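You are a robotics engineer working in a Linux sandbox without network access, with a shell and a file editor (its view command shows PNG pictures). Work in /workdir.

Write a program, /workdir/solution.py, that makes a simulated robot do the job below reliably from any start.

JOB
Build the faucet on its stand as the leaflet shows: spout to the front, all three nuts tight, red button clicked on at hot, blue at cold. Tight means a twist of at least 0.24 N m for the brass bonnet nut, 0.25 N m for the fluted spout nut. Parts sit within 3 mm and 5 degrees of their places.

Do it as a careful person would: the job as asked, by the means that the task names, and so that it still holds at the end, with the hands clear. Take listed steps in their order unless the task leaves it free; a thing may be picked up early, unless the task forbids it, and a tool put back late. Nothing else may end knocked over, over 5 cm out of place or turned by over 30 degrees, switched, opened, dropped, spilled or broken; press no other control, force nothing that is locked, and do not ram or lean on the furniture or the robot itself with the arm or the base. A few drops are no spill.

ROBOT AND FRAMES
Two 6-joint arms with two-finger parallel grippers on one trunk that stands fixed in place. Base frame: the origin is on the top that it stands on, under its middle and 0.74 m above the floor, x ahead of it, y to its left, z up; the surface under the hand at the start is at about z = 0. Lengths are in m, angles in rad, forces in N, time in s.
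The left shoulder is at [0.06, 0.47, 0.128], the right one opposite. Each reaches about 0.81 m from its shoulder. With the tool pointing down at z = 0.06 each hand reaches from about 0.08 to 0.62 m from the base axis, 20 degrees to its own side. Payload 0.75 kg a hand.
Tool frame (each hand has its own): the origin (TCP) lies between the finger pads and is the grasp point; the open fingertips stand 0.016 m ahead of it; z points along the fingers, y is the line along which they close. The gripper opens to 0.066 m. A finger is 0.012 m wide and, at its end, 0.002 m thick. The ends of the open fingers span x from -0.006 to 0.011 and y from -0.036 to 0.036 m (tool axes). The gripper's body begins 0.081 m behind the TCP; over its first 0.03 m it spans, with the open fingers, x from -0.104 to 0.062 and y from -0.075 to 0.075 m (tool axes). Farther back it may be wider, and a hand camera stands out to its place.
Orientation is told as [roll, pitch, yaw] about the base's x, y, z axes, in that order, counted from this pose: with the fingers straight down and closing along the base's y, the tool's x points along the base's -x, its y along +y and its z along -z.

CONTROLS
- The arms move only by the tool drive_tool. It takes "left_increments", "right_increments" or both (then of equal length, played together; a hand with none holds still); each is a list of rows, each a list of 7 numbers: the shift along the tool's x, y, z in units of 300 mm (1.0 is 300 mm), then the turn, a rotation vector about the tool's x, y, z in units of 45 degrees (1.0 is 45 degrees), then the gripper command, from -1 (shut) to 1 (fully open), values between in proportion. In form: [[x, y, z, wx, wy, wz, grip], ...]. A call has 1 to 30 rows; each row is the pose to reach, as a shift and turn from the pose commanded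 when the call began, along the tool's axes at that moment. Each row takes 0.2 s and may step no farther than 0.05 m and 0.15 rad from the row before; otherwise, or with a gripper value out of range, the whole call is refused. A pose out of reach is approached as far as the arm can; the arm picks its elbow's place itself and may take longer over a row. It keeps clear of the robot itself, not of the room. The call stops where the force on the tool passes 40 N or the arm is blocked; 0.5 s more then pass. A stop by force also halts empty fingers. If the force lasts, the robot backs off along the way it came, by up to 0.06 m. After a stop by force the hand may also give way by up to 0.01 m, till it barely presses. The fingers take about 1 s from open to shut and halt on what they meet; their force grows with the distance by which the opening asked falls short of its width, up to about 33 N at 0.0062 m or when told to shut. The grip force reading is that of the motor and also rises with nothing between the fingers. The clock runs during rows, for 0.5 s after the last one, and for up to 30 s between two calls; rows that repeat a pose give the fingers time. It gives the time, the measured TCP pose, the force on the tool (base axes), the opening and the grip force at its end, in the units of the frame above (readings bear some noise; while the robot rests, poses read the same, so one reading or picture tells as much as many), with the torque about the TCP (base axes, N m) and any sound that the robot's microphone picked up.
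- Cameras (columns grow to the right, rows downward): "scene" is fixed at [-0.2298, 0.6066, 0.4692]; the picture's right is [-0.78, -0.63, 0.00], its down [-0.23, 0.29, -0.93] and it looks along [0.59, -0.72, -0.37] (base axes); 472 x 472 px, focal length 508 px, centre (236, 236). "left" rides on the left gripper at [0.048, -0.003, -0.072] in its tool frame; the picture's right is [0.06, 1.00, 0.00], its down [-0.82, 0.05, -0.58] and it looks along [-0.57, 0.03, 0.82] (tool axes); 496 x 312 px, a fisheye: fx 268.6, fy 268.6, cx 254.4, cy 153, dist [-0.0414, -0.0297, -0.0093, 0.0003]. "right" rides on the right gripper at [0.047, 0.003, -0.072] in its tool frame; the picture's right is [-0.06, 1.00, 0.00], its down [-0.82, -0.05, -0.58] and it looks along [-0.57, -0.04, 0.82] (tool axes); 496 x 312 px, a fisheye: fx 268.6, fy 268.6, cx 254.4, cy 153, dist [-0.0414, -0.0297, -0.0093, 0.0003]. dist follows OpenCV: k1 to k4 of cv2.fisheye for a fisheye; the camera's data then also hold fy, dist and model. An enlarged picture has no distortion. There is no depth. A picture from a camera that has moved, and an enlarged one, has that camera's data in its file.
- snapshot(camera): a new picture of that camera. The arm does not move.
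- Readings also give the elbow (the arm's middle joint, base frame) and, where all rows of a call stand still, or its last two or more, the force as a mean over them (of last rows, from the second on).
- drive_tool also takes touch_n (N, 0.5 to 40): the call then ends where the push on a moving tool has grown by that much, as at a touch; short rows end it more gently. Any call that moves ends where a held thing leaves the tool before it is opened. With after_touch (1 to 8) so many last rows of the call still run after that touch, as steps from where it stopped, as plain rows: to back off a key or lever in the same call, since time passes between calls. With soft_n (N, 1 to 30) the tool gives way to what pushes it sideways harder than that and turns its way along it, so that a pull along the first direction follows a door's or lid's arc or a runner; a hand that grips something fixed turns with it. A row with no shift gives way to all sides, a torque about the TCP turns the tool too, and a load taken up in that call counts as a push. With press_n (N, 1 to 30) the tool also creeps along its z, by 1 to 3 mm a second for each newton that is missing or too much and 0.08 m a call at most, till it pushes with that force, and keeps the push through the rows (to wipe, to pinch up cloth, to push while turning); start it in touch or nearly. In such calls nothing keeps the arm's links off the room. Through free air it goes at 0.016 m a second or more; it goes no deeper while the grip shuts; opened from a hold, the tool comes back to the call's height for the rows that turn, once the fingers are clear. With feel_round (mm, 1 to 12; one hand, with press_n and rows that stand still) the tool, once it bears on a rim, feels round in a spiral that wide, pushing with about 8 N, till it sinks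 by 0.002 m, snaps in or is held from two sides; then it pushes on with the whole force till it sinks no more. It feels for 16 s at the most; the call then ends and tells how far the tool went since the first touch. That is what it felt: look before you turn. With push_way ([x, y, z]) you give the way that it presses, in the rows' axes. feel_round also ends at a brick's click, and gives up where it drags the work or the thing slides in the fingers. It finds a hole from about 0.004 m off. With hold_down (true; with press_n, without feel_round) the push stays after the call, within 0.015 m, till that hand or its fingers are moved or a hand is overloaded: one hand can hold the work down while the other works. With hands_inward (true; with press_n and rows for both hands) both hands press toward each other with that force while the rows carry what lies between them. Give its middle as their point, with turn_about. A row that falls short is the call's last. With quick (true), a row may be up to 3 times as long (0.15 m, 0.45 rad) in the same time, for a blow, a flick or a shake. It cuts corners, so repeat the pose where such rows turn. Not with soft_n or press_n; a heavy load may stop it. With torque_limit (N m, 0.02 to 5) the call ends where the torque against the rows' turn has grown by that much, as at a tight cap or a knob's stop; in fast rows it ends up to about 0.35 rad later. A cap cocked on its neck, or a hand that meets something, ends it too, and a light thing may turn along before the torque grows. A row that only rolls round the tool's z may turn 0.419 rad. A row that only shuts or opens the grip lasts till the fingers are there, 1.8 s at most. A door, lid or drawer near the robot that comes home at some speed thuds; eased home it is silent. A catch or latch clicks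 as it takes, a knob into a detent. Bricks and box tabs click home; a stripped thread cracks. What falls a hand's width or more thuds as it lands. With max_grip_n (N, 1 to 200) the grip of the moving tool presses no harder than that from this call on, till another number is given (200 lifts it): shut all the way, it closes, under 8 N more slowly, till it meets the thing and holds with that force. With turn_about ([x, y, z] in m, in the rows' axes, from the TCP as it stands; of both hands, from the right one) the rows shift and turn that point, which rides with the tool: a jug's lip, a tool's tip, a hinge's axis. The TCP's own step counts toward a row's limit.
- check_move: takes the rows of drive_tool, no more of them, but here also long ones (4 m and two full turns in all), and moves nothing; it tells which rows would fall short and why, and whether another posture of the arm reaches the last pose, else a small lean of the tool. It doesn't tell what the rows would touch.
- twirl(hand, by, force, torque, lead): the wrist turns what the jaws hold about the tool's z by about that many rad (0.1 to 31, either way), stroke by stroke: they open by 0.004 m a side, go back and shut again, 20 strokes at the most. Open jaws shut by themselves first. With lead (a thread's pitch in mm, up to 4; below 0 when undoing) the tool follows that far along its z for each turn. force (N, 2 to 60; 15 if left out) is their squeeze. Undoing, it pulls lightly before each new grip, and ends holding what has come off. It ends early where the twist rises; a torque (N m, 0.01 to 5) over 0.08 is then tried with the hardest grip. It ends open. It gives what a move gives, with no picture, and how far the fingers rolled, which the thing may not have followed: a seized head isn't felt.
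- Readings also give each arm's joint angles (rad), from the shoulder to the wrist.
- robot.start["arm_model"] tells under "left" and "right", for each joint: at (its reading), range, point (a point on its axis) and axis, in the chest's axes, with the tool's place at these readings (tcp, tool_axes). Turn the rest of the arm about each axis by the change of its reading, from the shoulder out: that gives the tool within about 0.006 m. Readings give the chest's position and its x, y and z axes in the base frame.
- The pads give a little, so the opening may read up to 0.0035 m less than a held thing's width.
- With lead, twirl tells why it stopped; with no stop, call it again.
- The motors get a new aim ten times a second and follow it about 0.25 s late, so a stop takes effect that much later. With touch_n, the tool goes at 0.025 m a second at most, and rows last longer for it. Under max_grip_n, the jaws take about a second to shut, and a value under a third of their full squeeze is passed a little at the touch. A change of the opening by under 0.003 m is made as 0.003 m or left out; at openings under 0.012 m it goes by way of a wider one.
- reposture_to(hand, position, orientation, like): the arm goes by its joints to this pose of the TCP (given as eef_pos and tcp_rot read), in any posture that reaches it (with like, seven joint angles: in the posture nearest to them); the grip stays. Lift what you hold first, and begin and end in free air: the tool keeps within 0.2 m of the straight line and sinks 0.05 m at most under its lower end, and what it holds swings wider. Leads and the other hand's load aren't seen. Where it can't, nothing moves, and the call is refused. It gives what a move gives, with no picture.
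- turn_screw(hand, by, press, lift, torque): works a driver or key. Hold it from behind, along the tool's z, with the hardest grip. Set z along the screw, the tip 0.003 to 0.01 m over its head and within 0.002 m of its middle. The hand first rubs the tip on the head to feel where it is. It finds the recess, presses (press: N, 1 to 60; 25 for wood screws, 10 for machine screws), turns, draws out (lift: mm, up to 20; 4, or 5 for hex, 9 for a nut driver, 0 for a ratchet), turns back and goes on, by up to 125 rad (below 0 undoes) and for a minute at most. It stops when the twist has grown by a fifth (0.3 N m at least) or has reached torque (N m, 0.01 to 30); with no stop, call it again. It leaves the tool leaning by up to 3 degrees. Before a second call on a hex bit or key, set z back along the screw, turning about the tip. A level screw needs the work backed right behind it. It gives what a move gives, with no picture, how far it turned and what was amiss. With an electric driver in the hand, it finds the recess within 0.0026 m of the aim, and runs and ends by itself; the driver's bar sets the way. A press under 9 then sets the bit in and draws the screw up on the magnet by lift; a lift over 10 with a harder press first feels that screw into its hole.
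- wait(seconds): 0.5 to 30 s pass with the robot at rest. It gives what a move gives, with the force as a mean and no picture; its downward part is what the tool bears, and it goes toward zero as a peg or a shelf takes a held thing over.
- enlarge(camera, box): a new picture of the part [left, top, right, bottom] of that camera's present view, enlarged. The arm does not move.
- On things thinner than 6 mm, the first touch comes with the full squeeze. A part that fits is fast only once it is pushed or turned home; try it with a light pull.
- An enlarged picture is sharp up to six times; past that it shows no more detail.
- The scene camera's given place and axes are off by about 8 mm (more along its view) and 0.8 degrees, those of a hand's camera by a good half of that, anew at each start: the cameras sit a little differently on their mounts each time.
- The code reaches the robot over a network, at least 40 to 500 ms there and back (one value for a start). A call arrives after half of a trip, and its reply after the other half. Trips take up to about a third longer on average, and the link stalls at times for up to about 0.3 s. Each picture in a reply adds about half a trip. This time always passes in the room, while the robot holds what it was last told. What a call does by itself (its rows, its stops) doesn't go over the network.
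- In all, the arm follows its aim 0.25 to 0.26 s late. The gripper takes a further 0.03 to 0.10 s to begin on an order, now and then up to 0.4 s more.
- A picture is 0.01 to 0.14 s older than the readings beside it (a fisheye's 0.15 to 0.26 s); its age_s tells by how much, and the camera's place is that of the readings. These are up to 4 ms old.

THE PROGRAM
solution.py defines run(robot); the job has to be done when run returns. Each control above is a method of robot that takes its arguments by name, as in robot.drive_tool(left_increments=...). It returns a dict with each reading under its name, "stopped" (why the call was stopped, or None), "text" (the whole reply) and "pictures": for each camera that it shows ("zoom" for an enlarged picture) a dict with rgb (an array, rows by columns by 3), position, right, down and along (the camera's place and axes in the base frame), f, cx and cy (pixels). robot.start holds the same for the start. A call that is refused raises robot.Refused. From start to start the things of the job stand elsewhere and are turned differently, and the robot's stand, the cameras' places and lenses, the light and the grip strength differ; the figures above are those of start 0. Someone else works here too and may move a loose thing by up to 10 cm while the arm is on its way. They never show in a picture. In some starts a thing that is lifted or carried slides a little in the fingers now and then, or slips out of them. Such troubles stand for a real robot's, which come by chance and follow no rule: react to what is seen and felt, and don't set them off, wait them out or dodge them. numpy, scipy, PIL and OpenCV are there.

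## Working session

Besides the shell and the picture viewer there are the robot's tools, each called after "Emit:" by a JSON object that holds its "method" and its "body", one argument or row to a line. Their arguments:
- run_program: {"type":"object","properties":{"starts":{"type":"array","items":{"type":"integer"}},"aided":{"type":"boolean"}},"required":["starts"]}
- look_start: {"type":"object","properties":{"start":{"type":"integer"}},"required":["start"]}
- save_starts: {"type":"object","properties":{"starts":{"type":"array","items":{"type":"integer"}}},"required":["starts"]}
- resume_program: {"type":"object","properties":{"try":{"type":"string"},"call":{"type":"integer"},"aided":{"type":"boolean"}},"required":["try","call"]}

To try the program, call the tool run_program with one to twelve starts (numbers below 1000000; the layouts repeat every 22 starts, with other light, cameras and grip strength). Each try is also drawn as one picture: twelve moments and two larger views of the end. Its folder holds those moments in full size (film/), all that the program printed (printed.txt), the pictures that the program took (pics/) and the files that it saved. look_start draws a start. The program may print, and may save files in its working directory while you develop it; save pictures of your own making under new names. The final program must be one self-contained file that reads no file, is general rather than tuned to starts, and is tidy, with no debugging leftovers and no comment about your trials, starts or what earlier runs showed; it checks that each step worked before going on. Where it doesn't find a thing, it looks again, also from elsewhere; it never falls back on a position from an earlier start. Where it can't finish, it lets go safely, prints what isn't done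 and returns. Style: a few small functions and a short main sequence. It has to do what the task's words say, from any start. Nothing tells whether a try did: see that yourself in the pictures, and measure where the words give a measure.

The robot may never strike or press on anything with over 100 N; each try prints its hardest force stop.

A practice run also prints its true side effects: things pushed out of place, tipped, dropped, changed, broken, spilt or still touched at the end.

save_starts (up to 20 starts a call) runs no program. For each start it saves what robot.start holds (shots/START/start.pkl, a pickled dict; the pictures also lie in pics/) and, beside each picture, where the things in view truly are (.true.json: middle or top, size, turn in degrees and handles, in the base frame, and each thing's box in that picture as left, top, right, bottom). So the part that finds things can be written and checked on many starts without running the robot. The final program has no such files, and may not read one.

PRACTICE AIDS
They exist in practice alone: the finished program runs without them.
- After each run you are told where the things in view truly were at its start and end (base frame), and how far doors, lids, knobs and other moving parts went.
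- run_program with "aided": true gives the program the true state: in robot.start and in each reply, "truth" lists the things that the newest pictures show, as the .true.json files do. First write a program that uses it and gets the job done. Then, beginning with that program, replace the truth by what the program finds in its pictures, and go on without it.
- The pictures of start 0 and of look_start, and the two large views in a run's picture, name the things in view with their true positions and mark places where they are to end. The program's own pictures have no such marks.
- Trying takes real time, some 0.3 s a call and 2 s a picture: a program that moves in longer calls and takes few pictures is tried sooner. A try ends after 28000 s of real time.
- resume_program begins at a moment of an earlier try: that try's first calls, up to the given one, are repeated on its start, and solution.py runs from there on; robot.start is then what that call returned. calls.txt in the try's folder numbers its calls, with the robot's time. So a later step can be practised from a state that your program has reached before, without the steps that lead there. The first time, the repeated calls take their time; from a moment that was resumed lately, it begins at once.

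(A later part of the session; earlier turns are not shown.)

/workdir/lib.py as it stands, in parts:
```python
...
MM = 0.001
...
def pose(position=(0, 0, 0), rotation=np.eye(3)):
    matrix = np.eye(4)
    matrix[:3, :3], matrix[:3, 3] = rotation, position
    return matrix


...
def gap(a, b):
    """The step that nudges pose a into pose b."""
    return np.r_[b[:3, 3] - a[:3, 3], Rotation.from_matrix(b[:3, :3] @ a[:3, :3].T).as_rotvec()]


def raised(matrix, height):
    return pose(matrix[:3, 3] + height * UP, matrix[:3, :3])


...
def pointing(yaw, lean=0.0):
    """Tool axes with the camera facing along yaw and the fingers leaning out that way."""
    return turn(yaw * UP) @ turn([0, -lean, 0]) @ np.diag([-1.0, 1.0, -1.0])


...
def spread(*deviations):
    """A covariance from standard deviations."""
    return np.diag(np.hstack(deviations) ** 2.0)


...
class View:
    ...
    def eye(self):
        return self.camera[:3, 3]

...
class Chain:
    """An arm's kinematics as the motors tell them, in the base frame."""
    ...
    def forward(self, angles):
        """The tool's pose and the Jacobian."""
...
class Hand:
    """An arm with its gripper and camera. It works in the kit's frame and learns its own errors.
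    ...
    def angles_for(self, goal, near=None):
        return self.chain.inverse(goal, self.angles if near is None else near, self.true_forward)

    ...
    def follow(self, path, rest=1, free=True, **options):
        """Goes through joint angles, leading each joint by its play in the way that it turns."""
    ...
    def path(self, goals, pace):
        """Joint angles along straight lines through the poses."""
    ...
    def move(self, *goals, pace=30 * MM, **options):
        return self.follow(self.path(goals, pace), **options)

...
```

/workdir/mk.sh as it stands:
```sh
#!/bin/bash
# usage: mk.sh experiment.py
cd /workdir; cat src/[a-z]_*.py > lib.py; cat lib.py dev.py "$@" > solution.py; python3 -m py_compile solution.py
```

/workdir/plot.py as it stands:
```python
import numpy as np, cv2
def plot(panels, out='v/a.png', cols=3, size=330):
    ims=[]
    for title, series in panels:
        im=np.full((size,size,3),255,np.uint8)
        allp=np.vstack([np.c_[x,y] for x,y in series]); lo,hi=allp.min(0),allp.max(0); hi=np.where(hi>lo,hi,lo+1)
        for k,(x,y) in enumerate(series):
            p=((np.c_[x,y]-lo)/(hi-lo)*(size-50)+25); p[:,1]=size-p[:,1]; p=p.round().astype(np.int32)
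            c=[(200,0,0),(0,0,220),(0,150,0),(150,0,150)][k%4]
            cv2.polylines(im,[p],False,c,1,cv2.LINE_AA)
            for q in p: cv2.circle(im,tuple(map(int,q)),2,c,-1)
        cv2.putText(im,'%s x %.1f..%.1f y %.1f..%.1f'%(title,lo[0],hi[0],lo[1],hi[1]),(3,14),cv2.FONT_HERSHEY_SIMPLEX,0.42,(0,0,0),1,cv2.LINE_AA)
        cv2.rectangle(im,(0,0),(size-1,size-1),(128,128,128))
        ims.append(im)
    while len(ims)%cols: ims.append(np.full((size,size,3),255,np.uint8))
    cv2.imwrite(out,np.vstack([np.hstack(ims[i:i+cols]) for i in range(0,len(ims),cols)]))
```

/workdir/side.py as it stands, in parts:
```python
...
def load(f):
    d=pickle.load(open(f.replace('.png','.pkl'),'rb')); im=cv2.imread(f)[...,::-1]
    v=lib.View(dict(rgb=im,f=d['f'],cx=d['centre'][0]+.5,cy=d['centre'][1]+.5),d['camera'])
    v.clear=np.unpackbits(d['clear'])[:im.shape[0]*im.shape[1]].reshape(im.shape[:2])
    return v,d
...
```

View /workdir/v/a.png

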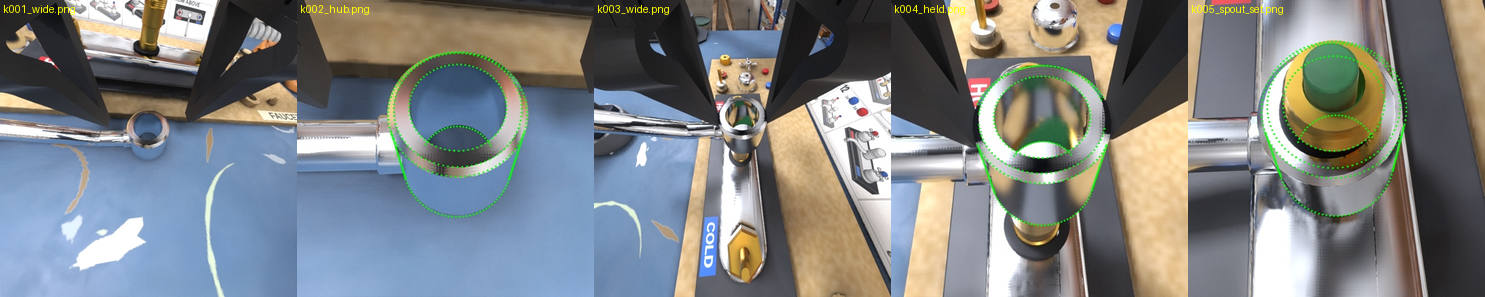

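```bash
cd /workdir && cat > e6.py <<'E'

def run(robot):
    rng = np.random.default_rng(1); D = []
    L, R = Hand(robot, 'left'), Hand(robot, 'right')
    L.move(pose([0.22, 0.4, 0.27], pointing(-0.5)), free=False)
    R.move(pose([0.22, -0.4, 0.27], pointing(0.5)), free=False)
    for h, sg in ((R, -1), (L, 1)):
        def go(kind, path, rest):
            a0 = h.angles; h.follow(path, rest=rest, free=False)
            D.append((h.side, kind, a0, np.array(path), h.order.copy(), h.angles.copy(), h.force.copy()))
        for i in range(14):
            for t in range(100):
                g = pose([rng.uniform(0.2, 0.52), sg * rng.uniform(0.05, 0.42), rng.uniform(0.17, 0.22)], pointing(rng.uniform(-1.5, 1.5), rng.choice([0, 0, 0.15])))
                try: p = h.path([raised(g, 0.03), g], 30 * MM); break
                except Trouble: pass
            go('far', p, 1)
            a = p[-1]; up = h.angles_for(raised(g, 0.012)) - a
            for j in range(4):
                s = np.where(abs(up) > 0.006, np.sign(up), rng.choice([-1, 1], 6)); off = s * np.maximum(abs(up), 0.02)
                n = [1, 3][j % 2]
                go('near%d' % n, [a + off] * 2 + [a + off * (1 - (k + 1) / n) for k in range(n)], 1)
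            for j in range(3):
                go('down', [h.angles_for(raised(g, -0.004 * (j + 1)))], 1)
        h.move(pose([0.22, sg * 0.4, 0.27], pointing(-sg * 0.5)), free=False)
    pickle.dump(D, open('lag.pkl', 'wb'))
E
./mk.sh e6.py
```

```text
(no output)
```

Emit:
{"method": "run_program", "body": {
  "starts": [1,2,4]
}}

```text
start 1: the program ran to its end; ended at 405 s after 228 calls; force stops 0; side effects: none; picture: runs/024_start1/film.png
truly, at the start (base frame, m): chrome deck plate middle [0.409, -0.08, 0.019], turned -90.0 degrees; valve cartridge middle [0.246, 0.115, 0.047], turned -90.0 degrees; fiber gasket middle [0.246, 0.172, 0.022], turned -90.0 degrees; chrome dome middle [0.316, 0.128, 0.031], turned -90.0 degrees; cross handle middle [0.185, 0.241, 0.012], turned 115.0 degrees; spout seal ring middle [0.44, -0.325, 0.022], turned -90.0 degrees; valve cartridge middle [0.246, -0.275, 0.047], turned -90.0 degrees; fiber gasket middle [0.246, -0.332, 0.022], turned -90.0 degrees; chrome dome middle [0.316, -0.288, 0.031], turned -90.0 degrees; cross handle middle [0.329, -0.378, 0.022], turned -90.0 degrees; spout seal ring middle [0.44, -0.395, 0.022], turned -90.0 degrees; swing spout middle [0.439, 0.169, 0.045], turned -180.0 degrees; spray diverter middle [0.382, -0.391, 0.03], turned 60.0 degrees; brass bonnet nut middle [0.252, 0.235, 0.023], turned -90.0 degrees; red index button middle [0.389, 0.179, 0.019], turned 138.0 degrees; brass bonnet nut middle [0.252, -0.395, 0.023], turned -90.0 degrees
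truly, at the end (base frame, m): chrome deck plate middle [0.409, -0.08, 0.019], turned -90.0 degrees; valve cartridge middle [0.246, 0.115, 0.047], turned -90.0 degrees; fiber gasket middle [0.246, 0.172, 0.022], turned -90.0 degrees; chrome dome middle [0.316, 0.128, 0.031], turned -90.0 degrees; cross handle middle [0.185, 0.241, 0.012], turned 115.0 degrees; spout seal ring middle [0.44, -0.325, 0.022], turned -90.0 degrees; valve cartridge middle [0.246, -0.275, 0.047], turned -90.0 degrees; fiber gasket middle [0.246, -0.332, 0.022], turned -90.0 degrees; chrome dome middle [0.316, -0.288, 0.031], turned -90.0 degrees; cross handle middle [0.329, -0.378, 0.022], turned -90.0 degrees; spout seal ring middle [0.44, -0.395, 0.022], turned -90.0 degrees; swing spout middle [0.439, 0.169, 0.045], turned -180.0 degrees; spray diverter middle [0.382, -0.391, 0.03], turned 60.0 degrees; brass bonnet nut middle [0.252, 0.235, 0.023], turned -90.0 degrees; red index button middle [0.389, 0.179, 0.019], turned 138.0 degrees; brass bonnet nut middle [0.252, -0.395, 0.023], turned -90.0 degrees

start 2: the program ran to its end; ended at 424 s after 228 calls; force stops 0; side effects: none; picture: runs/024_start2/film.png
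truly, at the start (base frame, m): chrome deck plate middle [0.509, -0.08, 0.019], turned -90.0 degrees; valve cartridge middle [0.346, 0.115, 0.047], turned -90.0 degrees; fiber gasket middle [0.346, 0.172, 0.022], turned -90.0 degrees; chrome dome middle [0.416, 0.128, 0.031], turned -90.0 degrees; cross handle middle [0.277, 0.137, 0.01], turned 45.0 degrees; spout seal ring middle [0.54, -0.325, 0.022], turned -90.0 degrees; valve cartridge middle [0.346, -0.275, 0.047], turned -90.0 degrees; fiber gasket middle [0.346, -0.332, 0.022], turned -90.0 degrees; chrome dome middle [0.416, -0.288, 0.031], turned -90.0 degrees; cross handle middle [0.435, -0.404, 0.022], turned 153.0 degrees; spout seal ring middle [0.54, -0.395, 0.022], turned -90.0 degrees; swing spout middle [0.539, 0.169, 0.045], turned -180.0 degrees; spray diverter middle [0.581, -0.4, 0.018], turned 70.0 degrees; brass bonnet nut middle [0.348, 0.242, 0.023], turned 44.0 degrees; red index button middle [0.482, 0.185, 0.019], turned -90.0 degrees; brass bonnet nut middle [0.352, -0.395, 0.023], turned -90.0 degrees
truly, at the end (base frame, m): chrome deck plate middle [0.509, -0.08, 0.019], turned -90.0 degrees; valve cartridge middle [0.346, 0.115, 0.047], turned -90.0 degrees; fiber gasket middle [0.346, 0.172, 0.022], turned -90.0 degrees; chrome dome middle [0.416, 0.128, 0.031], turned -90.0 degrees; cross handle middle [0.277, 0.137, 0.01], turned 45.0 degrees; spout seal ring middle [0.54, -0.325, 0.022], turned -90.0 degrees; valve cartridge middle [0.346, -0.275, 0.047], turned -90.0 degrees; fiber gasket middle [0.346, -0.332, 0.022], turned -90.0 degrees; chrome dome middle [0.416, -0.288, 0.031], turned -90.0 degrees; cross handle middle [0.435, -0.404, 0.022], turned 153.0 degrees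; spout seal ring middle [0.54, -0.395, 0.022], turned -90.0 degrees; swing spout middle [0.539, 0.169, 0.045], turned -180.0 degrees; spray diverter middle [0.581, -0.4, 0.018], turned 70.0 degrees; brass bonnet nut middle [0.348, 0.242, 0.023], turned 44.0 degrees; red index button middle [0.482, 0.185, 0.019], turned -90.0 degrees; brass bonnet nut middle [0.352, -0.395, 0.023], turned -90.0 degrees

start 4: the program ran to its end; ended at 412 s after 228 calls; force stops 0; side effects: none; picture: runs/024_start4/film.png
truly, at the start (base frame, m): chrome deck plate middle [0.509, -0.08, 0.019], turned -90.0 degrees; valve cartridge middle [0.346, 0.115, 0.047], turned -90.0 degrees; fiber gasket middle [0.346, 0.172, 0.022], turned -90.0 degrees; chrome dome middle [0.416, 0.128, 0.031], turned -90.0 degrees; cross handle middle [0.419, 0.291, 0.012], turned -7.0 degrees; spout seal ring middle [0.54, -0.325, 0.022], turned -90.0 degrees; valve cartridge middle [0.346, -0.275, 0.047], turned -90.0 degrees; fiber gasket middle [0.346, -0.332, 0.022], turned -90.0 degrees; chrome dome middle [0.416, -0.288, 0.031], turned -90.0 degrees; cross handle middle [0.429, -0.378, 0.022], turned -90.0 degrees; spout seal ring middle [0.54, -0.395, 0.022], turned -90.0 degrees; swing spout middle [0.539, 0.169, 0.045], turned -180.0 degrees; spray diverter middle [0.463, -0.319, 0.03], turned -89.0 degrees; brass bonnet nut middle [0.352, 0.235, 0.023], turned -90.0 degrees; red index button middle [0.482, 0.185, 0.019], turned -90.0 degrees; brass bonnet nut middle [0.352, -0.395, 0.023], turned -90.0 degrees
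truly, at the end (base frame, m): chrome deck plate middle [0.509, -0.08, 0.019], turned -90.0 degrees; valve cartridge middle [0.346, 0.115, 0.047], turned -90.0 degrees; fiber gasket middle [0.346, 0.172, 0.022], turned -90.0 degrees; chrome dome middle [0.416, 0.128, 0.031], turned -90.0 degrees; cross handle middle [0.419, 0.291, 0.012], turned -7.0 degrees; spout seal ring middle [0.54, -0.325, 0.022], turned -90.0 degrees; valve cartridge middle [0.346, -0.275, 0.047], turned -90.0 degrees; fiber gasket middle [0.346, -0.332, 0.022], turned -90.0 degrees; chrome dome middle [0.416, -0.288, 0.031], turned -90.0 degrees; cross handle middle [0.429, -0.378, 0.022], turned -90.0 degrees; spout seal ring middle [0.54, -0.395, 0.022], turned -90.0 degrees; swing spout middle [0.539, 0.169, 0.045], turned -180.0 degrees; spray diverter middle [0.463, -0.319, 0.03], turned -89.0 degrees; brass bonnet nut middle [0.352, 0.235, 0.023], turned -90.0 degrees; red index button middle [0.482, 0.185, 0.019], turned -90.0 degrees; brass bonnet nut middle [0.352, -0.395, 0.023], turned -90.0 degrees
```

```bash
cd /workdir && cat > lagan.py <<'E'
import pickle,glob,numpy as np
np.set_printoptions(precision=1,suppress=True,linewidth=200)
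for f in sorted(glob.glob('runs/024*/lag.pkl')):
    D=pickle.load(open(f,'rb'))
    for side in ('right','left'):
        E=[d for d in D if d[0]==side]
        print(f,side)
        for kind in ('far','near1','near3','down'):
            X=[d for d in E if d[1]==kind]
            ex=np.array([d[4]-d[5] for d in X])*1e3
            way=[];ok=[]
            for d in X:
                p=np.vstack([d[2],d[3]]); w=np.zeros(6); run=np.zeros(6)
                for a,b in zip(p,p[1:]):
                    t=abs(b-a)>5e-4; run=np.where(t&(np.sign(b-a)!=w),0,run)+t*abs(b-a); w=np.where(t,np.sign(b-a),w)
                way.append(w); ok.append(run>(0.012 if kind!='down' else 0.003))
            way=np.array(way); ok=np.array(ok); out=[]
            for j in range(6):
                m=ok[:,j]
                if m.sum()<5: out.append(' '*22); continue
                A=np.c_[np.ones(m.sum()),way[m,j]]; c=np.linalg.lstsq(A,ex[m,j],rcond=None)[0]
                one=abs(way[m,j].mean())>0.9
                out.append(('   m%5.1f w%2d s%4.1f  '%(ex[m,j].mean(),np.sign(way[m,j].mean()),ex[m,j].std())) if one else 'b%5.1f p%5.1f s%4.1f  '%(c[0],c[1],(ex[m,j]-A@c).std()))
            print('  %6s'%kind,'|'.join(out))
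E
python3 lagan.py
```

```text
runs/024_start1/lag.pkl right
     far b  5.0 p  1.0 s 4.4  |b -8.7 p 20.4 s 4.0  |   m  6.6 w 1 s 5.3  |b -4.1 p  0.6 s 4.0  |   m -3.1 w-1 s 4.0  |b  4.8 p  1.2 s 6.0  
   near1 b  5.1 p  4.2 s 4.8  |b -7.3 p 18.9 s 8.4  |   m  9.2 w 1 s 9.5  |b -5.2 p  2.0 s 5.1  |   m -5.7 w-1 s 5.7  |b  5.6 p  3.6 s 5.9  
   near3 b  3.7 p  3.9 s 2.8  |b -7.6 p 19.0 s 7.2  |   m  9.7 w 1 s 7.5  |b -5.0 p  2.4 s 4.7  |   m -5.3 w-1 s 4.9  |b  3.9 p  3.5 s 4.0  
    down    m  7.7 w 1 s 1.5  |b -7.9 p 21.5 s 6.8  |   m 10.0 w 1 s 6.1  |b -2.2 p  7.2 s 1.9  |   m -5.9 w-1 s 4.7  |   m  7.9 w 1 s 4.0  
runs/024_start1/lag.pkl left
     far b  6.2 p -1.1 s 3.5  |                      |   m  4.2 w 1 s 5.2  |b -9.3 p -3.6 s 3.8  |   m -3.3 w-1 s 3.9  |b  7.6 p  1.3 s 4.4  
   near1 b  6.1 p  2.3 s 4.6  |b -3.4 p 16.3 s 5.9  |   m  4.4 w 1 s 6.3  |b-10.6 p  4.6 s 5.6  |   m -3.0 w-1 s 4.4  |b  6.3 p  3.8 s 5.9  
   near3 b  5.7 p  2.1 s 4.7  |b -4.4 p 15.9 s 5.2  |   m  5.0 w 1 s 3.7  |b-10.2 p  1.5 s 6.1  |   m -3.4 w-1 s 3.2  |b  6.2 p  0.6 s 5.0  
    down    m  8.8 w 1 s 3.5  |b -2.5 p 20.0 s 1.6  |   m  4.6 w 1 s 2.9  |   m-13.2 w-1 s 4.4  |   m -3.3 w-1 s 3.2  |b  3.5 p  6.9 s 3.9  
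runs/024_start2/lag.pkl right
     far b  1.0 p  1.6 s 2.3  |b-15.1 p 24.6 s 6.4  |   m  9.8 w 1 s 6.1  |b  0.1 p -0.7 s 6.4  |   m -5.4 w-1 s 4.3  |b  0.2 p  0.8 s 4.9  
   near1 b  1.4 p  4.1 s 2.6  |b-10.1 p 19.3 s 6.1  |   m  9.7 w 1 s 2.9  |b -1.5 p  2.9 s 4.0  |   m -5.1 w-1 s 3.1  |b  1.8 p  4.0 s 3.8  
   near3 b  1.0 p  3.4 s 2.2  |b-10.6 p 20.3 s 6.2  |   m 10.9 w 1 s 6.2  |b -1.0 p  2.9 s 4.3  |   m -5.4 w-1 s 4.5  |b  1.4 p  2.7 s 3.3  
    down    m  6.8 w 1 s 0.9  |b -8.7 p 20.7 s 7.2  |   m  9.2 w 1 s 4.4  |b -0.7 p  6.8 s 1.6  |   m -4.1 w-1 s 4.2  |b  0.3 p  8.6 s 2.2  
runs/024_start2/lag.pkl left
     far b  4.2 p -0.1 s 2.4  |                      |   m  5.2 w 1 s 3.1  |b -7.2 p -4.9 s 4.4  |   m -4.4 w-1 s 3.8  |b  4.0 p  0.5 s 3.7  
   near1 b  4.7 p  2.8 s 4.0  |b -2.3 p 17.4 s 5.3  |   m  4.5 w 1 s 3.6  |b -9.1 p  5.8 s 6.0  |   m -3.1 w-1 s 3.3  |b  3.6 p  4.6 s 5.6  
   near3 b  3.9 p  3.3 s 3.8  |b -2.2 p 16.8 s 3.5  |   m  4.0 w 1 s 3.1  |b -7.6 p  2.8 s 6.8  |   m -3.1 w-1 s 2.6  |b  4.7 p  0.6 s 5.7  
    down    m  7.8 w 1 s 2.9  |b -2.2 p 19.5 s 1.9  |   m  4.3 w 1 s 3.3  |b -2.5 p  9.3 s 3.3  |   m -3.3 w-1 s 3.2  |b  1.5 p  9.1 s 3.7  
runs/024_start4/lag.pkl right
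     far b  2.5 p  0.5 s 3.4  |b-12.0 p 21.9 s 3.5  |   m  9.4 w 1 s 3.8  |b -1.9 p -1.6 s 4.7  |   m -4.5 w-1 s 3.6  |b  1.8 p  2.1 s 4.0  
   near1 b  4.6 p  3.4 s 5.0  |b -5.2 p 15.1 s 7.2  |   m  7.2 w 1 s 7.1  |b -6.0 p  2.4 s 6.0  |   m -2.5 w-1 s 5.2  |b  5.5 p  5.0 s 5.3  
   near3 b  4.1 p  3.2 s 3.3  |b -7.0 p 17.6 s 6.9  |   m  8.2 w 1 s 4.0  |b -5.1 p  2.1 s 5.0  |   m -3.4 w-1 s 3.4  |b  4.5 p  3.6 s 4.3  
    down    m  7.5 w 1 s 1.4  |b -8.3 p 20.7 s 6.5  |   m  9.4 w 1 s 5.5  |b -1.5 p  7.5 s 2.6  |   m -4.9 w-1 s 4.4  |   m 10.5 w 1 s 2.6  
runs/024_start4/lag.pkl left
     far b  5.5 p  0.1 s 3.7  |                      |   m  3.4 w 1 s 3.2  |b -8.1 p -4.1 s 5.8  |   m -1.4 w-1 s 3.2  |b  6.1 p  2.5 s 4.5  
   near1 b  5.9 p  2.4 s 4.5  |b  1.0 p 19.1 s 5.0  |   m  0.8 w 1 s 5.4  |b -9.9 p  4.9 s 6.0  |   m -0.2 w-1 s 4.6  |b  5.4 p  3.9 s 6.1  
   near3 b  5.0 p  3.7 s 5.1  |b  0.1 p 18.0 s 5.2  |   m  1.6 w 1 s 3.6  |b -8.5 p  2.8 s 7.9  |   m  0.2 w-1 s 2.8  |b  5.0 p  3.0 s 6.1  
    down b  1.4 p  8.2 s 4.0  |b -2.1 p 19.2 s 2.7  |   m  3.8 w 1 s 4.1  |b -2.0 p 10.3 s 4.4  |   m -1.1 w-1 s 3.8  |b  1.5 p 10.5 s 5.0  
```

```bash
cd /workdir && cat > lagan2.py <<'E'
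import pickle,glob,numpy as np
from lib import *
np.set_printoptions(precision=1,suppress=True,linewidth=200,sign=' ',formatter={'float':lambda x:'%5.1f'%x})
D=pickle.load(open('runs/024_start2/lag.pkl','rb')); st=pickle.load(open('shots/2/start.pkl','rb'))
c=Chain(st,'right')
E=[d for d in D if d[0]=='right']
for d in E[:56]:
    p=np.vstack([d[2],d[3]]); w=np.zeros(6); run=np.zeros(6)
    for a,b in zip(p,p[1:]):
        t=abs(b-a)>5e-4; run=np.where(t&(np.sign(b-a)!=w),0,run)+t*abs(b-a); w=np.where(t,np.sign(b-a),w)
    print('%5s'%d[1],''.join('-0+'[int(x)+1] for x in w),(d[4]-d[5])*1e3,'miss',gap(c.forward(d[3][-1])[0],c.forward(d[5])[0])*1e3, np.round(d[5],1).tolist() if d[1]=='far' else '')
E
python3 lagan2.py
```

```text
  far -++--- [  0.5  11.1   6.5  -5.6  -3.2   0.1] miss [  0.2  -0.3  -0.1   3.4   1.3   0.1] [0.2, -0.1, 1.9, 0.0, 1.4, -1.1]
near1 ++++-+ [  7.9   8.9   9.3  -4.3  -4.6  11.1] miss [  0.7  -0.1  -0.0   5.8   2.8   1.1] 
near3 ++++-- [  5.1   8.3   8.8  -3.5  -1.8   0.1] miss [  1.0   0.7  -0.3   5.3   0.8   1.1] 
near1 -++--+ [  0.2  11.0   8.1  -8.3  -5.5   9.4] miss [  0.0   0.3   0.3   5.8   2.8   1.1] 
near3 -+++-- [ -4.8  10.6   5.8   1.6  -2.3  -3.7] miss [  0.0   0.7  -0.5   0.2   1.0   2.1] 
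 down -++0-0 [ -0.4  11.5   4.1  -3.5  -0.3   2.8] miss [  0.0   0.3  -0.7   5.3   0.8   3.1] 
 down +++--+ [  5.4  11.7   5.2  -7.9  -2.5   8.8] miss [ -0.2   0.4  -0.3   5.5   1.8   1.1] 
 down +++--+ [  6.1  10.1   6.6  -8.0  -2.3  11.5] miss [  0.3   0.3  -0.4   5.5   1.8   3.1] 
  far +++--+ [  1.4   8.9   7.1   4.9  -4.1   2.9] miss [  0.6  -0.2  -1.0  -6.5  -3.3   0.9] [0.9, 0.3, 1.4, -0.0, 1.5, 0.2]
near1 ++++-- [  3.1   7.5  10.9   6.3  -8.1  -1.2] miss [  0.9  -0.3  -0.5  -6.4  -0.5   2.9] 
near3 --+--- [ -3.6 -35.2  13.7   0.4 -10.1  -5.8] miss [  0.9   0.8  -5.2 -14.6   8.3  -1.1] 
near1 -+++-- [ -6.5   8.6   9.2   8.6  -5.9  -7.0] miss [  0.0   0.4  -0.5  -6.5  -3.3   0.9] 
near3 +-++-- [  0.3 -31.2   7.2   9.3  -2.3  -4.2] miss [  0.9   0.7  -5.4 -13.4   1.1   3.0] 
 down --++-0 [ -3.4 -30.9   7.7   5.1  -4.5   0.3] miss [  0.8   0.3  -5.1 -11.9   5.3   4.9] 
 down 0-++-+ [ -3.1 -28.6   8.1   2.4  -4.7   4.7] miss [  0.4   0.5  -4.0  -8.3   5.9   0.9] 
 down 0-+0-+ [ -1.9 -26.5   8.7   2.7  -5.4   4.0] miss [  0.8  -0.0  -2.9  -6.9   4.5  -1.1] 
  far --++-+ [ -0.7 -28.1  12.2  -2.4  -5.8   5.5] miss [  1.3   0.6  -2.7   0.5   8.1  -1.0] [0.5, 0.3, 1.2, -0.1, 1.7, 1.9]
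near1 --++-+ [ -4.2 -36.1  13.1   1.4  -8.9   2.4] miss [  1.2   1.4  -5.8  -7.9  14.6  -1.2] 
near3 --++-- [ -3.3 -33.7  10.8   0.1  -6.5  -6.8] miss [  1.1   1.2  -5.5  -5.5  13.0  -2.9] 
near1 +++--- [  4.3   6.9  12.0  -6.1  -6.6  -3.8] miss [  0.6   0.6  -0.6   2.2   4.5  -1.4] 
near3 --++-- [ -2.3 -36.4  14.3   0.6  -9.3  -4.7] miss [  1.6   0.9  -5.6  -6.9  14.8  -2.2] 
 down +-+--+ [  3.2 -35.8  16.4  -3.4 -12.1   3.2] miss [  1.3   1.0  -4.7  -6.9  14.8  -2.2] 
 down 0-+--+ [  3.7 -34.9  18.3  -4.6 -12.2   4.1] miss [  1.5   1.1  -3.8  -4.6  13.2  -1.9] 
 down +-+--+ [  3.4 -34.0  15.6  -4.7 -10.5   3.5] miss [  1.2   1.1  -4.2  -4.6  13.2  -1.9] 
  far -+++-- [  1.6   6.9   9.8  -4.6  -6.4   3.5] miss [  0.7  -0.3  -0.7   4.3   5.5   2.0] [0.3, 0.0, 1.7, 0.1, 1.3, -0.6]
near1 ++++-- [ 10.1  10.5   8.5  -5.9  -4.6   8.0] miss [  0.8  -1.0   0.3   6.2   1.4   3.7] 
near3 --+--+ [  1.2 -27.5   8.9  -8.7  -3.5   7.6] miss [  1.2   0.0  -2.6   3.9   8.2  -1.8] 
near1 -+++-- [ -0.1   9.2  10.4  -3.0  -6.9   6.0] miss [  0.5   0.0   0.3   3.2   2.5   6.5] 
near3 +-+--+ [  8.0 -27.2  10.2  -9.1  -5.5  11.3] miss [  1.2  -0.2  -2.1   3.9   8.2   1.2] 
 down +-+--+ [  8.0 -23.9   6.2  -9.1  -4.8  11.4] miss [  0.2  -0.5  -2.1   3.9   8.2   1.2] 
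 down +-+--+ [  6.8 -21.1   6.5  -9.8  -3.4  11.3] miss [  0.2   0.1  -0.9   5.8   4.2   2.0] 
 down +0+--+ [  6.7 -20.9  11.0  -8.1  -5.9  10.1] miss [  0.8   0.0   1.5   5.8  -0.7   1.4] 
  far ++++-- [  2.8  12.4   6.8   3.0  -3.3   0.4] miss [  0.1  -0.0   0.3  -0.3  -1.9   4.7] [0.6, -0.3, 2.0, 0.1, 1.4, -0.8]
near1 ++++-- [  8.9  13.4   6.8   0.2  -4.1  -0.1] miss [  0.7  -1.0   0.6   2.0  -0.4  -2.0] 
near3 +-+--+ [  2.7 -19.4  10.0   2.8  -5.3   5.5] miss [  0.9  -0.3   0.7  -3.7  -3.4   2.4] 
near1 -++--+ [ -2.3  12.2  10.0  -3.5  -8.6   4.5] miss [ -0.3  -0.0   1.2   0.4   1.9   0.3] 
near3 -+++-- [ -0.7  11.2   8.5   2.7  -4.1   2.9] miss [  0.8  -0.3   0.5  -0.3  -1.9   4.7] 
 down +0++-+ [  5.2  10.8   9.2   3.0  -5.3   8.6] miss [  0.7  -0.4   0.9  -0.4  -1.9   2.7] 
 down ++++-+ [  3.3  13.9   7.0   2.5  -2.7   6.8] miss [  0.2  -0.0   0.8   1.4  -3.3   2.5] 
 down 0+++-+ [  1.9  10.7   8.6   3.1  -3.3   7.5] miss [  0.4   0.5   0.4  -0.3  -1.9   4.7] 
  far -+++-- [ -1.6   9.7   8.9  -0.9  -5.3  -1.3] miss [  0.3   0.4   0.4   1.7   2.5   1.0] [0.4, -0.5, 2.2, 0.1, 1.3, -0.6]
near1 ++++-+ [  9.4   6.7   8.6  -2.5   1.8   8.5] miss [  2.1   0.2  -0.2   4.4  -0.6  -3.2] 
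near3 ++++-+ [  6.1   9.7   7.0  -1.0  -1.1   5.6] miss [  0.8   0.2  -0.1   2.8   0.5  -2.2] 
near1 -+++-+ [  1.0  14.4   4.0  -1.4   0.4   9.5] miss [  0.3  -0.2   0.1   4.1  -2.8   0.5] 
near3 -++--+ [ -4.1  10.8   6.4  -0.4  -1.2   5.0] miss [  0.5   0.2  -0.1  -1.1  -1.6   2.2] 
 down -+++-0 [  3.9  10.1   7.4  -7.0  -2.0   7.5] miss [  0.7   0.4   0.2   8.0   2.9  -6.4] 
 down +++--+ [  7.1  11.9   2.5  -6.4   2.8   7.3] miss [  0.4  -0.0  -0.9   4.4  -0.6  -2.2] 
 down +++--+ [  5.8  13.5   4.4  -5.9  -0.5   3.7] miss [  0.1   0.1  -0.0   4.4  -0.6  -4.2] 
  far +++--- [  5.8   5.8  11.3  -7.5  -6.4   2.2] miss [  0.8   0.3  -1.0   3.2   6.2   3.0] [0.4, 0.2, 1.4, 0.0, 1.5, -0.7]
near1 -+++-- [ -2.6   7.3  11.3  -0.7  -8.2  -0.4] miss [  0.2   0.5  -0.4   0.5   5.4   3.0] 
near3 --+--+ [ -3.1 -29.0   8.6  -5.1  -2.1   3.1] miss [  1.0   1.2  -3.8  -0.4   8.1  -1.0] 
near1 ++++-- [  3.6   4.0  16.5   2.1 -10.5  -3.4] miss [  1.3   0.3  -0.2  -2.2   4.5   0.0] 
near3 +-++-- [  4.3 -34.4  15.8  -0.4  -9.6   0.5] miss [  1.7   0.7  -3.9  -3.5  13.0   3.0] 
 down +-+--+ [  3.4 -25.9   3.4  -3.5   1.3   3.6] miss [  0.6   0.4  -4.1  -1.3   6.3  -1.0] 
 down 0-+--0 [  3.9 -25.2  12.0  -4.2  -7.3   1.2] miss [  0.8   0.4  -1.2  -0.4   5.8  -4.0] 
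 down +-+--- [  3.2 -22.2  11.6  -4.4  -6.2  -4.5] miss [  0.6   0.7  -0.1   1.4   2.7  -1.0] 
```

```bash
cd /workdir && head -c 600 runs/024_start2/calls.txt; echo; grep -n "stair" -B12 -A3 runs/009_start0/solution.py | tail -40; python3 - <<'E'
import pickle,numpy as np
from lib import *
S=pickle.load(open('runs/009_start0/stair.pkl','rb')); print(type(S),len(S)); print(S[0])
E
```

```text
1 3.4 s drive_tool
2 5.7 s drive_tool
3 8.7 s drive_tool
4 10.3 s drive_tool
5 12.3 s drive_tool
6 13.9 s drive_tool
7 15.9 s drive_tool
8 17.1 s drive_tool
9 18.3 s drive_tool
10 19.6 s drive_tool
11 23.0 s drive_tool
12 24.6 s drive_tool
13 26.6 s drive_tool
14 28.2 s drive_tool
15 30.2 s drive_tool
16 31.4 s drive_tool
17 32.6 s drive_tool
18 33.8 s drive_tool
19 39.3 s drive_tool
20 40.9 s drive_tool
21 42.9 s drive_tool
22 44.5 s drive_tool
23 46.5 s drive_tool
24 47.7 s drive_tool
25 48.9 s drive_tool
26 50.1 s drive_tool
27 55.8 s drive_tool
28 57.4 s drive_tool
29 59.5 s drive_tool
30 
469-    try:
470-        h.move(raised(goal, 0.04)); h.move(goal, rest=3)
471-    except Trouble:
472-        log('no reach', tag); return
473-    v = h.locate()
474-    keep(v, 'w_' + tag, P=P)
475-    log(tag, 'share %.2f' % v.share, mm(h.innov), goal[:3, 3] * 1000)
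476-    keep(h.close_up(P, rad), tag, P=P)
477-    h.move(raised(goal, 0.04))
478-
479-def run(robot):
480-    L, R = calibrate(robot)
481:    # staircase
482-    R.move(pose([0.0, -0.2, 0.18], pointing(0.5)))
483-    base = R.order.copy(); rows = []
484-    seq = list(range(0, 14)) + list(range(14, -14, -1)) + list(range(-14, 8))
485-    for k in seq:
486-        R.send([base + k * np.array([1, 2.5, 1.5, 1, 1, 1]) * 0.001])
487-        a = R.angles.copy()
488-        rows.append((k, R.order.copy(), a, np.array(R.reply['right_joint angles'])[JOINTS], R.force))
489:    pickle.dump(rows, open('stair.pkl', 'wb'))
490-    K = np.array([292.5, -80, 0])
491-    look(R, 'cold', [0, -101.6, 62], 0.3, 0.45)
492-    look(R, 'cold2', [0, -101.6, 62], 1.4, 0.0)
<class 'list'> 64
(0, array([ 0.7248933 , -0.18924764,  1.94510348, -0.03245835,  1.3566644 ,
        0.16319507]), array([ 0.72158057, -0.20269266,  1.95579767, -0.02758223,  1.3582319 ,
        0.15946296]), array([ 0.721, -0.202,  1.955, -0.03 ,  1.36 ,  0.159]), array([-6. , -6.1, -2. ]))
```

```bash
cd /workdir && python3 - <<'E'
import pickle,numpy as np
from lib import *
np.set_printoptions(formatter={'float':lambda x:'%5.1f'%x},linewidth=200)
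S=pickle.load(open('runs/009_start0/stair.pkl','rb'))
for k,o,a,j,F in S[:44]: print('%3d'%k,'raw',(j-S[0][3])*1e3,'inv-raw',(a-j)*1e3,'ord-raw',(o-j)*1e3)
E
```

```text
  0 raw [  0.0   0.0   0.0   0.0   0.0   0.0] inv-raw [  0.6  -0.7   0.8   2.4  -1.8   0.5] ord-raw [  3.9  12.8  -9.9  -2.5  -3.3   4.2]
  1 raw [  2.0   1.0   0.0   0.0  -4.0   3.0] inv-raw [ -0.0  -1.8   1.0   1.9  -0.8  -1.0] ord-raw [  2.9  14.3  -8.4  -1.5   1.7   2.2]
  2 raw [  3.0   3.0  -2.0   0.0  -4.0   3.0] inv-raw [  1.1   0.2   1.7   1.3  -0.3   1.3] ord-raw [  2.9  14.8  -4.9  -0.5   2.7   3.2]
  3 raw [  5.0  10.0  -2.0   2.0   0.0   5.0] inv-raw [ -0.5  -1.6   1.4  -0.3  -0.1  -0.5] ord-raw [  1.9  10.3  -3.4  -1.5  -0.3   2.2]
  4 raw [  5.0  10.0  -2.0   2.0   0.0   7.0] inv-raw [  0.7  -1.5   1.3  -0.3  -0.1  -1.3] ord-raw [  2.9  12.8  -1.9  -0.5   0.7   1.2]
  5 raw [  7.0  12.0  -2.0   2.0   0.0   7.0] inv-raw [ -0.8   0.2   1.2   0.4   0.2  -0.9] ord-raw [  1.9  13.3  -0.4   0.5   1.7   2.2]
  6 raw [  7.0  14.0  -2.0   2.0   0.0   9.0] inv-raw [  0.6  -1.0   1.7   0.5  -0.1   0.4] ord-raw [  2.9  13.8   1.1   1.5   2.7   1.2]
  7 raw [  7.0  14.0   2.0   7.0   0.0   7.0] inv-raw [  0.6  -1.3  -0.3   1.0   0.5   0.3] ord-raw [  3.9  16.3  -1.4  -2.5   3.7   4.2]
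  8 raw [  9.0  20.0   2.0   7.0   1.0   9.0] inv-raw [ -0.4   0.1   1.0   0.5  -0.0  -0.5] ord-raw [  2.9  12.8   0.1  -1.5   3.7   3.2]
  9 raw [  9.0  22.0   2.0   7.0   3.0   9.0] inv-raw [  0.1  -0.7   0.5   0.8  -0.7  -0.2] ord-raw [  3.9  13.3   1.6  -0.5   2.7   4.2]
 10 raw [  9.0  26.0   5.0   7.0   5.0   9.0] inv-raw [  1.4  -1.8   1.3   0.3  -0.2   1.2] ord-raw [  4.9  11.8   0.1   0.5   1.7   5.2]
 11 raw [ 12.0  26.0   5.0   7.0   5.0  14.0] inv-raw [  1.0   0.2   1.0   0.7   0.1  -1.3] ord-raw [  2.9  14.3   1.6   1.5   2.7   1.2]
 12 raw [ 14.0  26.0   8.0   7.0   3.0  14.0] inv-raw [ -0.7  -0.6   1.1   0.9   0.7  -0.0] ord-raw [  1.9  16.8   0.1   2.5   5.7   2.2]
 13 raw [ 12.0  31.0   8.0  14.0   5.0  12.0] inv-raw [  0.9  -0.7   2.3   1.3  -0.4  -0.0] ord-raw [  4.9  14.3   1.6  -3.5   4.7   5.2]
 14 raw [ 12.0  31.0  12.0  14.0   5.0  12.0] inv-raw [  1.1  -0.2   1.2   0.8  -0.8   0.3] ord-raw [  5.9  16.8  -0.9  -2.5   5.7   6.2]
 13 raw [ 14.0  33.0  12.0  14.0   7.0  12.0] inv-raw [ -0.4  -0.3   1.4   0.7   0.3   0.7] ord-raw [  2.9  12.3  -2.4  -3.5   2.7   5.2]
 12 raw [ 14.0  33.0  12.0  14.0   7.0  12.0] inv-raw [ -0.4   0.2   0.9   0.7   0.3   0.7] ord-raw [  1.9   9.8  -3.9  -4.5   1.7   4.2]
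 11 raw [ 12.0  33.0  12.0  14.0   7.0  12.0] inv-raw [  1.1  -0.9   2.0   0.3  -1.7   0.4] ord-raw [  2.9   7.3  -5.4  -5.5   0.7   3.2]
 10 raw [ 12.0  33.0  12.0  14.0   7.0  12.0] inv-raw [  0.9  -0.8   1.2   0.3  -1.0   0.2] ord-raw [  1.9   4.8  -6.9  -6.5  -0.3   2.2]
  9 raw [ 12.0  33.0  10.0  14.0   5.0  12.0] inv-raw [  0.6  -0.2   2.2  -0.2  -1.6   1.1] ord-raw [  0.9   2.3  -6.4  -7.5   0.7   1.2]
  8 raw [ 10.0  33.0  10.0  14.0   5.0  10.0] inv-raw [  2.0   0.6  -0.3  -0.2   0.2   2.4] ord-raw [  1.9  -0.2  -7.9  -8.5  -0.3   2.2]
  7 raw [ 10.0  33.0   8.0   6.0   3.0  14.0] inv-raw [  1.0  -0.7   2.1  -0.3  -1.6  -0.8] ord-raw [  0.9  -2.7  -7.4  -1.5   0.7  -2.8]
  6 raw [ 10.0  33.0   8.0   6.0   1.0  12.0] inv-raw [  1.0   0.2   0.8  -0.5  -0.2   1.2] ord-raw [ -0.1  -5.2  -8.9  -2.5   1.7  -1.8]
  5 raw [ 10.0  33.0   7.0   6.0   1.0  12.0] inv-raw [  1.0  -0.6   1.6  -0.8  -1.2   1.3] ord-raw [ -1.1  -7.7  -9.4  -3.5   0.7  -2.8]
  4 raw [  9.0  33.0   3.0   6.0   1.0  12.0] inv-raw [  0.1  -1.2   0.3   0.5   0.3  -0.8] ord-raw [ -1.1 -10.2  -6.9  -4.5  -0.3  -3.8]
  3 raw [ 10.0  33.0   2.0   6.0  -2.0  12.0] inv-raw [ -0.2  -2.4   1.1  -0.4  -0.3   0.1] ord-raw [ -3.1 -12.7  -7.4  -5.5   1.7  -4.8]
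  2 raw [  7.0  31.0   0.0   6.0  -2.0  10.0] inv-raw [ -0.3  -0.3   1.3  -0.6   0.4  -1.0] ord-raw [ -1.1 -13.2  -6.9  -6.5   0.7  -3.8]
  1 raw [  7.0  29.0   0.0   6.0  -2.0   2.0] inv-raw [  0.2  -0.3  -0.3  -1.2  -0.0   0.7] ord-raw [ -2.1 -13.7  -8.4  -7.5  -0.3   3.2]
  0 raw [  3.0  27.0  -2.0   6.0  -2.0   0.0] inv-raw [  0.9   0.5   1.2  -1.5  -0.4  -0.6] ord-raw [  0.9 -14.2  -7.9  -8.5  -1.3   4.2]
 -1 raw [  0.0  27.0  -4.0   6.0  -2.0  -4.0] inv-raw [  0.5  -0.9   1.2  -0.9  -0.3  -0.1] ord-raw [  2.9 -16.7  -7.4  -9.5  -2.3   7.2]
 -2 raw [  0.0  19.0  -5.0   4.0  -7.0  -5.0] inv-raw [ -0.1  -1.2   0.9   0.9   0.2   0.4] ord-raw [  1.9 -11.2  -7.9  -8.5   1.7   7.2]
 -3 raw [  0.0  19.0  -7.0   4.0  -7.0  -5.0] inv-raw [  0.4  -1.1   1.6   0.6  -0.5   1.0] ord-raw [  0.9 -13.7  -7.4  -9.5   0.7   6.2]
 -4 raw [  0.0  17.0  -7.0  -3.0  -7.0  -4.0] inv-raw [ -1.3   0.3  -1.1   0.2   0.8  -2.1] ord-raw [ -0.1 -14.2  -8.9  -3.5  -0.3   4.2]
 -5 raw [  0.0  17.0 -11.0  -5.0  -7.0  -4.0] inv-raw [ -0.1  -1.9   1.9   1.2  -1.9  -0.6] ord-raw [ -1.1 -16.7  -6.4  -2.5  -1.3   3.2]
 -6 raw [  0.0  15.0 -12.0  -5.0  -7.0  -4.0] inv-raw [ -1.1  -0.9   0.2   1.1   0.8  -0.7] ord-raw [ -2.1 -17.2  -6.9  -3.5  -2.3   2.2]
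 -7 raw [ -4.0   8.0 -14.0  -5.0 -14.0  -7.0] inv-raw [ -0.4  -1.0   0.7   0.8   0.2  -0.8] ord-raw [  0.9 -12.7  -6.4  -4.5   3.7   4.2]
 -8 raw [ -4.0   7.0 -14.0  -5.0 -14.0  -7.0] inv-raw [  0.3  -2.2   1.3   0.1  -2.2   0.1] ord-raw [ -0.1 -14.2  -7.9  -5.5   2.7   3.2]
 -9 raw [ -7.0   3.0 -16.0  -5.0 -14.0 -11.0] inv-raw [ -0.0  -1.0   0.8  -0.0   0.0  -0.3] ord-raw [  1.9 -12.7  -7.4  -6.5   1.7   6.2]
-10 raw [ -9.0   1.0 -16.0  -5.0 -14.0 -11.0] inv-raw [  1.7   0.0   0.9  -0.3  -1.0  -0.5] ord-raw [  2.9 -13.2  -8.9  -7.5   0.7   5.2]
-11 raw [ -9.0   1.0 -18.0  -5.0 -14.0 -12.0] inv-raw [  1.1  -0.6   1.5  -0.6  -1.0   0.9] ord-raw [  1.9 -15.7  -8.4  -8.5  -0.3   5.2]
-12 raw [-12.0   1.0 -25.0 -10.0 -14.0 -14.0] inv-raw [  0.8  -1.0   1.6  -0.5  -0.1   0.7] ord-raw [  3.9 -18.2  -2.9  -4.5  -1.3   6.2]
-13 raw [-11.0  -4.0 -25.0 -14.0 -16.0 -12.0] inv-raw [  0.4   0.2   0.6   1.6   0.9  -0.3] ord-raw [  1.9 -15.7  -4.4  -1.5  -0.3   3.2]
-14 raw [-11.0  -7.0 -25.0 -14.0 -18.0 -12.0] inv-raw [  0.9  -2.0   1.4  -0.6  -0.5   0.7] ord-raw [  0.9 -15.2  -5.9  -2.5   0.7   2.2]
-13 raw [-11.0  -7.0 -25.0 -14.0 -20.0 -12.0] inv-raw [ -0.6  -2.6   1.4   1.4   0.8  -1.2] ord-raw [  1.9 -12.7  -4.4  -1.5   3.7   3.2]
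```

```bash
cd /workdir && cat > lagan3.py <<'E'
import pickle,glob,numpy as np
from lib import *
from plot import *
np.set_printoptions(precision=1,suppress=True,linewidth=200)
X=[];Y=[]
for s in (1,2,4):
  D=pickle.load(open(f'runs/024_start{s}/lag.pkl','rb')); st=pickle.load(open(f'shots/{s}/start.pkl','rb'))
  for side in ('right','left'):
    c=Chain(st,side); y=[]
    for d in [d for d in D if d[0]==side]:
        To=c.forward(d[4])[0]; Tm=c.forward(d[5])[0]
        Ro=To[:3,:3]@pointing(0); Rm=Tm[:3,:3]@pointing(0)
        eo=Rotation.from_matrix(Ro).as_euler('xyz'); em=Rotation.from_matrix(Rm).as_euler('xyz')
        X.append(np.r_[eo,Rotation.from_matrix(Ro).as_rotvec(),d[4]]); y.append(np.r_[em-eo,d[5]-d[4]])
    Y+=list(np.array(y)-np.mean(y,0))
X,Y=np.array(X),np.array(Y)
P=np.linspace(0.004,0.04,6000)
for i in range(X.shape[1]):
    out=[]
    for j in range(Y.shape[1]):
        sp=abs(np.exp(2j*np.pi*X[:,i][None]/P[:,None])@Y[:,j])/len(X)/Y[:,j].std()
        out.append('%.2f@%.4f'%(sp.max(),P[sp.argmax()]))
    print(i,' '.join(out))
E
python3 lagan3.py; grep -n "def " plot.py
```

```text
0 0.73@0.0400 0.24@0.0151 0.11@0.0066 0.19@0.0209 0.27@0.0143 0.12@0.0130 0.26@0.0217 0.13@0.0136 0.21@0.0247
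1 0.25@0.0089 0.63@0.0371 0.13@0.0372 0.23@0.0166 0.61@0.0371 0.22@0.0359 0.31@0.0167 0.25@0.0364 0.24@0.0166
2 0.24@0.0325 0.30@0.0065 0.25@0.0054 0.31@0.0375 0.27@0.0065 0.16@0.0076 0.34@0.0375 0.17@0.0076 0.29@0.0323
3 0.52@0.0333 0.24@0.0147 0.16@0.0056 0.18@0.0060 0.28@0.0043 0.16@0.0043 0.23@0.0299 0.17@0.0040 0.22@0.0042
4 0.28@0.0051 0.50@0.0201 0.14@0.0213 0.21@0.0239 0.50@0.0374 0.19@0.0171 0.28@0.0287 0.19@0.0199 0.20@0.0046
5 0.24@0.0061 0.24@0.0065 0.22@0.0060 0.31@0.0087 0.23@0.0065 0.17@0.0062 0.35@0.0375 0.20@0.0081 0.30@0.0323
6 0.26@0.0064 0.25@0.0065 0.21@0.0114 0.29@0.0070 0.28@0.0361 0.21@0.0359 0.38@0.0057 0.22@0.0359 0.26@0.0060
7 0.34@0.0201 0.29@0.0245 0.17@0.0122 0.30@0.0283 0.27@0.0179 0.16@0.0379 0.28@0.0153 0.17@0.0282 0.29@0.0283
8 0.23@0.0112 0.20@0.0123 0.12@0.0082 0.22@0.0122 0.18@0.0201 0.16@0.0097 0.28@0.0117 0.15@0.0058 0.21@0.0061
9 0.18@0.0049 0.30@0.0041 0.12@0.0096 0.28@0.0224 0.16@0.0194 0.11@0.0042 0.35@0.0083 0.11@0.0105 0.25@0.0222
10 0.18@0.0045 0.20@0.0083 0.13@0.0181 0.24@0.0132 0.21@0.0131 0.15@0.0054 0.28@0.0132 0.14@0.0047 0.24@0.0132
11 0.22@0.0114 0.27@0.0071 0.24@0.0053 0.30@0.0073 0.24@0.0323 0.19@0.0086 0.34@0.0073 0.19@0.0267 0.36@0.0214
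2:def plot(panels, out='v/a.png', cols=3, size=330):
```

```bash
cd /workdir && cat > lagan4.py <<'E'
import pickle,glob,numpy as np
from lib import *
from scipy.optimize import minimize
np.set_printoptions(precision=2,suppress=True,linewidth=200)
S=[]
for s in (1,2,4):
  D=pickle.load(open(f'runs/024_start{s}/lag.pkl','rb')); st=pickle.load(open(f'shots/{s}/start.pkl','rb'))
  for side in ('right','left'):
    c=Chain(st,side); seq=[]
    for d in [d for d in D if d[0]==side]:
        p=np.vstack([d[2],d[3]]); w=np.zeros(6); run=np.zeros(6)
        for a,b in zip(p,p[1:]):
            t=abs(b-a)>5e-4; run=np.where(t&(np.sign(b-a)!=w),0,run)+t*abs(b-a); w=np.where(t,np.sign(b-a),w)
        seq.append((d[1],w,run,d[4]-d[5],c.forward(d[5])[1],abs(d[5]-d[2]),d[5]))
    S.append(seq)
def runkf(th,show=False):
    e=np.exp(th); nll=0; I={}
    for seq in S:
        x=np.array([0,-5,0,0,0,0,3,18,7,2.5,3,3.5])*1e-3; P=spread(np.array([1,5,3,2,2,1,1,3,2,1,1,1])*1e-3*e[0])
        for kind,w,run,z,J,mv,q in seq:
            dist=np.linalg.norm(mv[:3])
            P=P+np.diag(np.r_[(np.array([0.3,e[1],e[2],0.3,0.3,0.3])*e[3]*1e-3)**2*(dist+e[4]*0.01),(x[6:]*0.03*e[5])**2*dist])
            Ji=np.linalg.inv(J)
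            R=Ji@spread([e[6]*0.2e-3]*3,[e[7]*3e-3]*2,e[8]*2e-3)@Ji.T+np.diag((e[9]*0.5e-3+x[6:]*(0.05*e[10]+e[11]*np.exp(-run/(0.004*e[12]))))**2)
            H=np.c_[np.eye(6),np.diag(w)]; y=z-H@x; Sg=H@P@H.T+R
            nll+=0.5*(y@np.linalg.solve(Sg,y)+np.linalg.slogdet(Sg)[1])
            I.setdefault(kind,[]).append(J@y*1e3)
            K=P@H.T@np.linalg.inv(Sg); x=x+K@y; P=P-K@H@P
        if show: print(x*1e3)
    if show:
        for k,v in I.items(): print(k,np.sqrt(np.mean(np.square(v),0)),'xy90',np.percentile(np.hypot(*np.array(v)[:,:2].T),[50,90,99]))
    return nll
th=np.zeros(13); runkf(th,True)
r=minimize(runkf,th,method='L-BFGS-B',options=dict(maxiter=15)); print(np.exp(r.x)); runkf(r.x,True)
E
time python3 lagan4.py
```

```text
[  2.17 -14.82   6.12  -2.65  -0.66   3.06   2.85  18.58   6.89   2.84   3.2    3.43]
[ 7.07  0.18 -2.83 -8.32  0.51  6.33  2.2  14.39  6.34  2.32  3.02  2.81]
[  0.65 -16.74   3.15   0.64  -0.04  -0.53   2.99  20.76   7.38   2.3    3.14   3.47]
[ 4.63  1.03 -2.85 -7.87  0.73  5.17  3.34 15.57  6.4   2.22  3.01  3.12]
[  2.1  -14.91   4.27  -2.56  -0.26   2.61   2.91  17.22   6.25   2.34   3.01   3.91]
[ 7.01  2.95 -2.2  -8.99  1.88  5.41  3.16 15.63  5.78  2.11  2.6   4.23]
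far [0.88 0.87 3.21 7.4  7.01 2.71] xy90 [0.93 1.88 3.24]
near1 [0.78 0.86 1.68 5.79 5.96 2.42] xy90 [0.88 1.77 2.5 ]
near3 [0.61 0.6  1.45 5.1  5.44 2.42] xy90 [0.67 1.38 1.78]
down [0.54 0.5  1.78 4.69 4.51 2.46] xy90 [0.56 1.17 1.7 ]
[ 0.42  0.46  0.11 19.02  0.62  1.82  2.42  0.65  0.85  0.19  2.42  0.32  0.81]
[  1.42 -23.16  11.52  -0.07  -7.98   4.24   2.55  15.48   7.21   2.24   3.02   3.2 ]
[ 14.76   2.79  -4.67 -14.01   3.76  16.63   2.13  14.01   6.68   2.17   3.     2.63]
[ -0.89 -24.9    6.52   5.41  -4.17  -4.21   3.16  17.32   7.26   2.25   3.01   3.47]
[  8.84   3.77  -4.79 -10.4    3.27  12.64   3.25  14.56   6.59   2.39   3.     2.67]
[  1.04 -22.72   7.86  -1.19  -5.79   1.69   2.95  14.42   6.78   1.86   3.     3.73]
[ 14.82   4.38  -3.6  -16.55   4.11  14.12   3.13  14.63   6.49   2.1    2.99   3.94]
far [0.91 0.9  3.1  8.52 7.78 2.96] xy90 [0.89 2.09 3.24]
near1 [0.87 0.85 2.54 3.95 5.68 2.88] xy90 [0.96 1.83 2.65]
near3 [0.64 0.63 1.62 3.12 3.88 2.57] xy90 [0.74 1.38 2.02]
down [0.5  0.47 1.72 3.14 3.62 2.12] xy90 [0.54 1.1  1.42]
real	0m10.750s
user	0m11.996s
sys	0m0.108s
```

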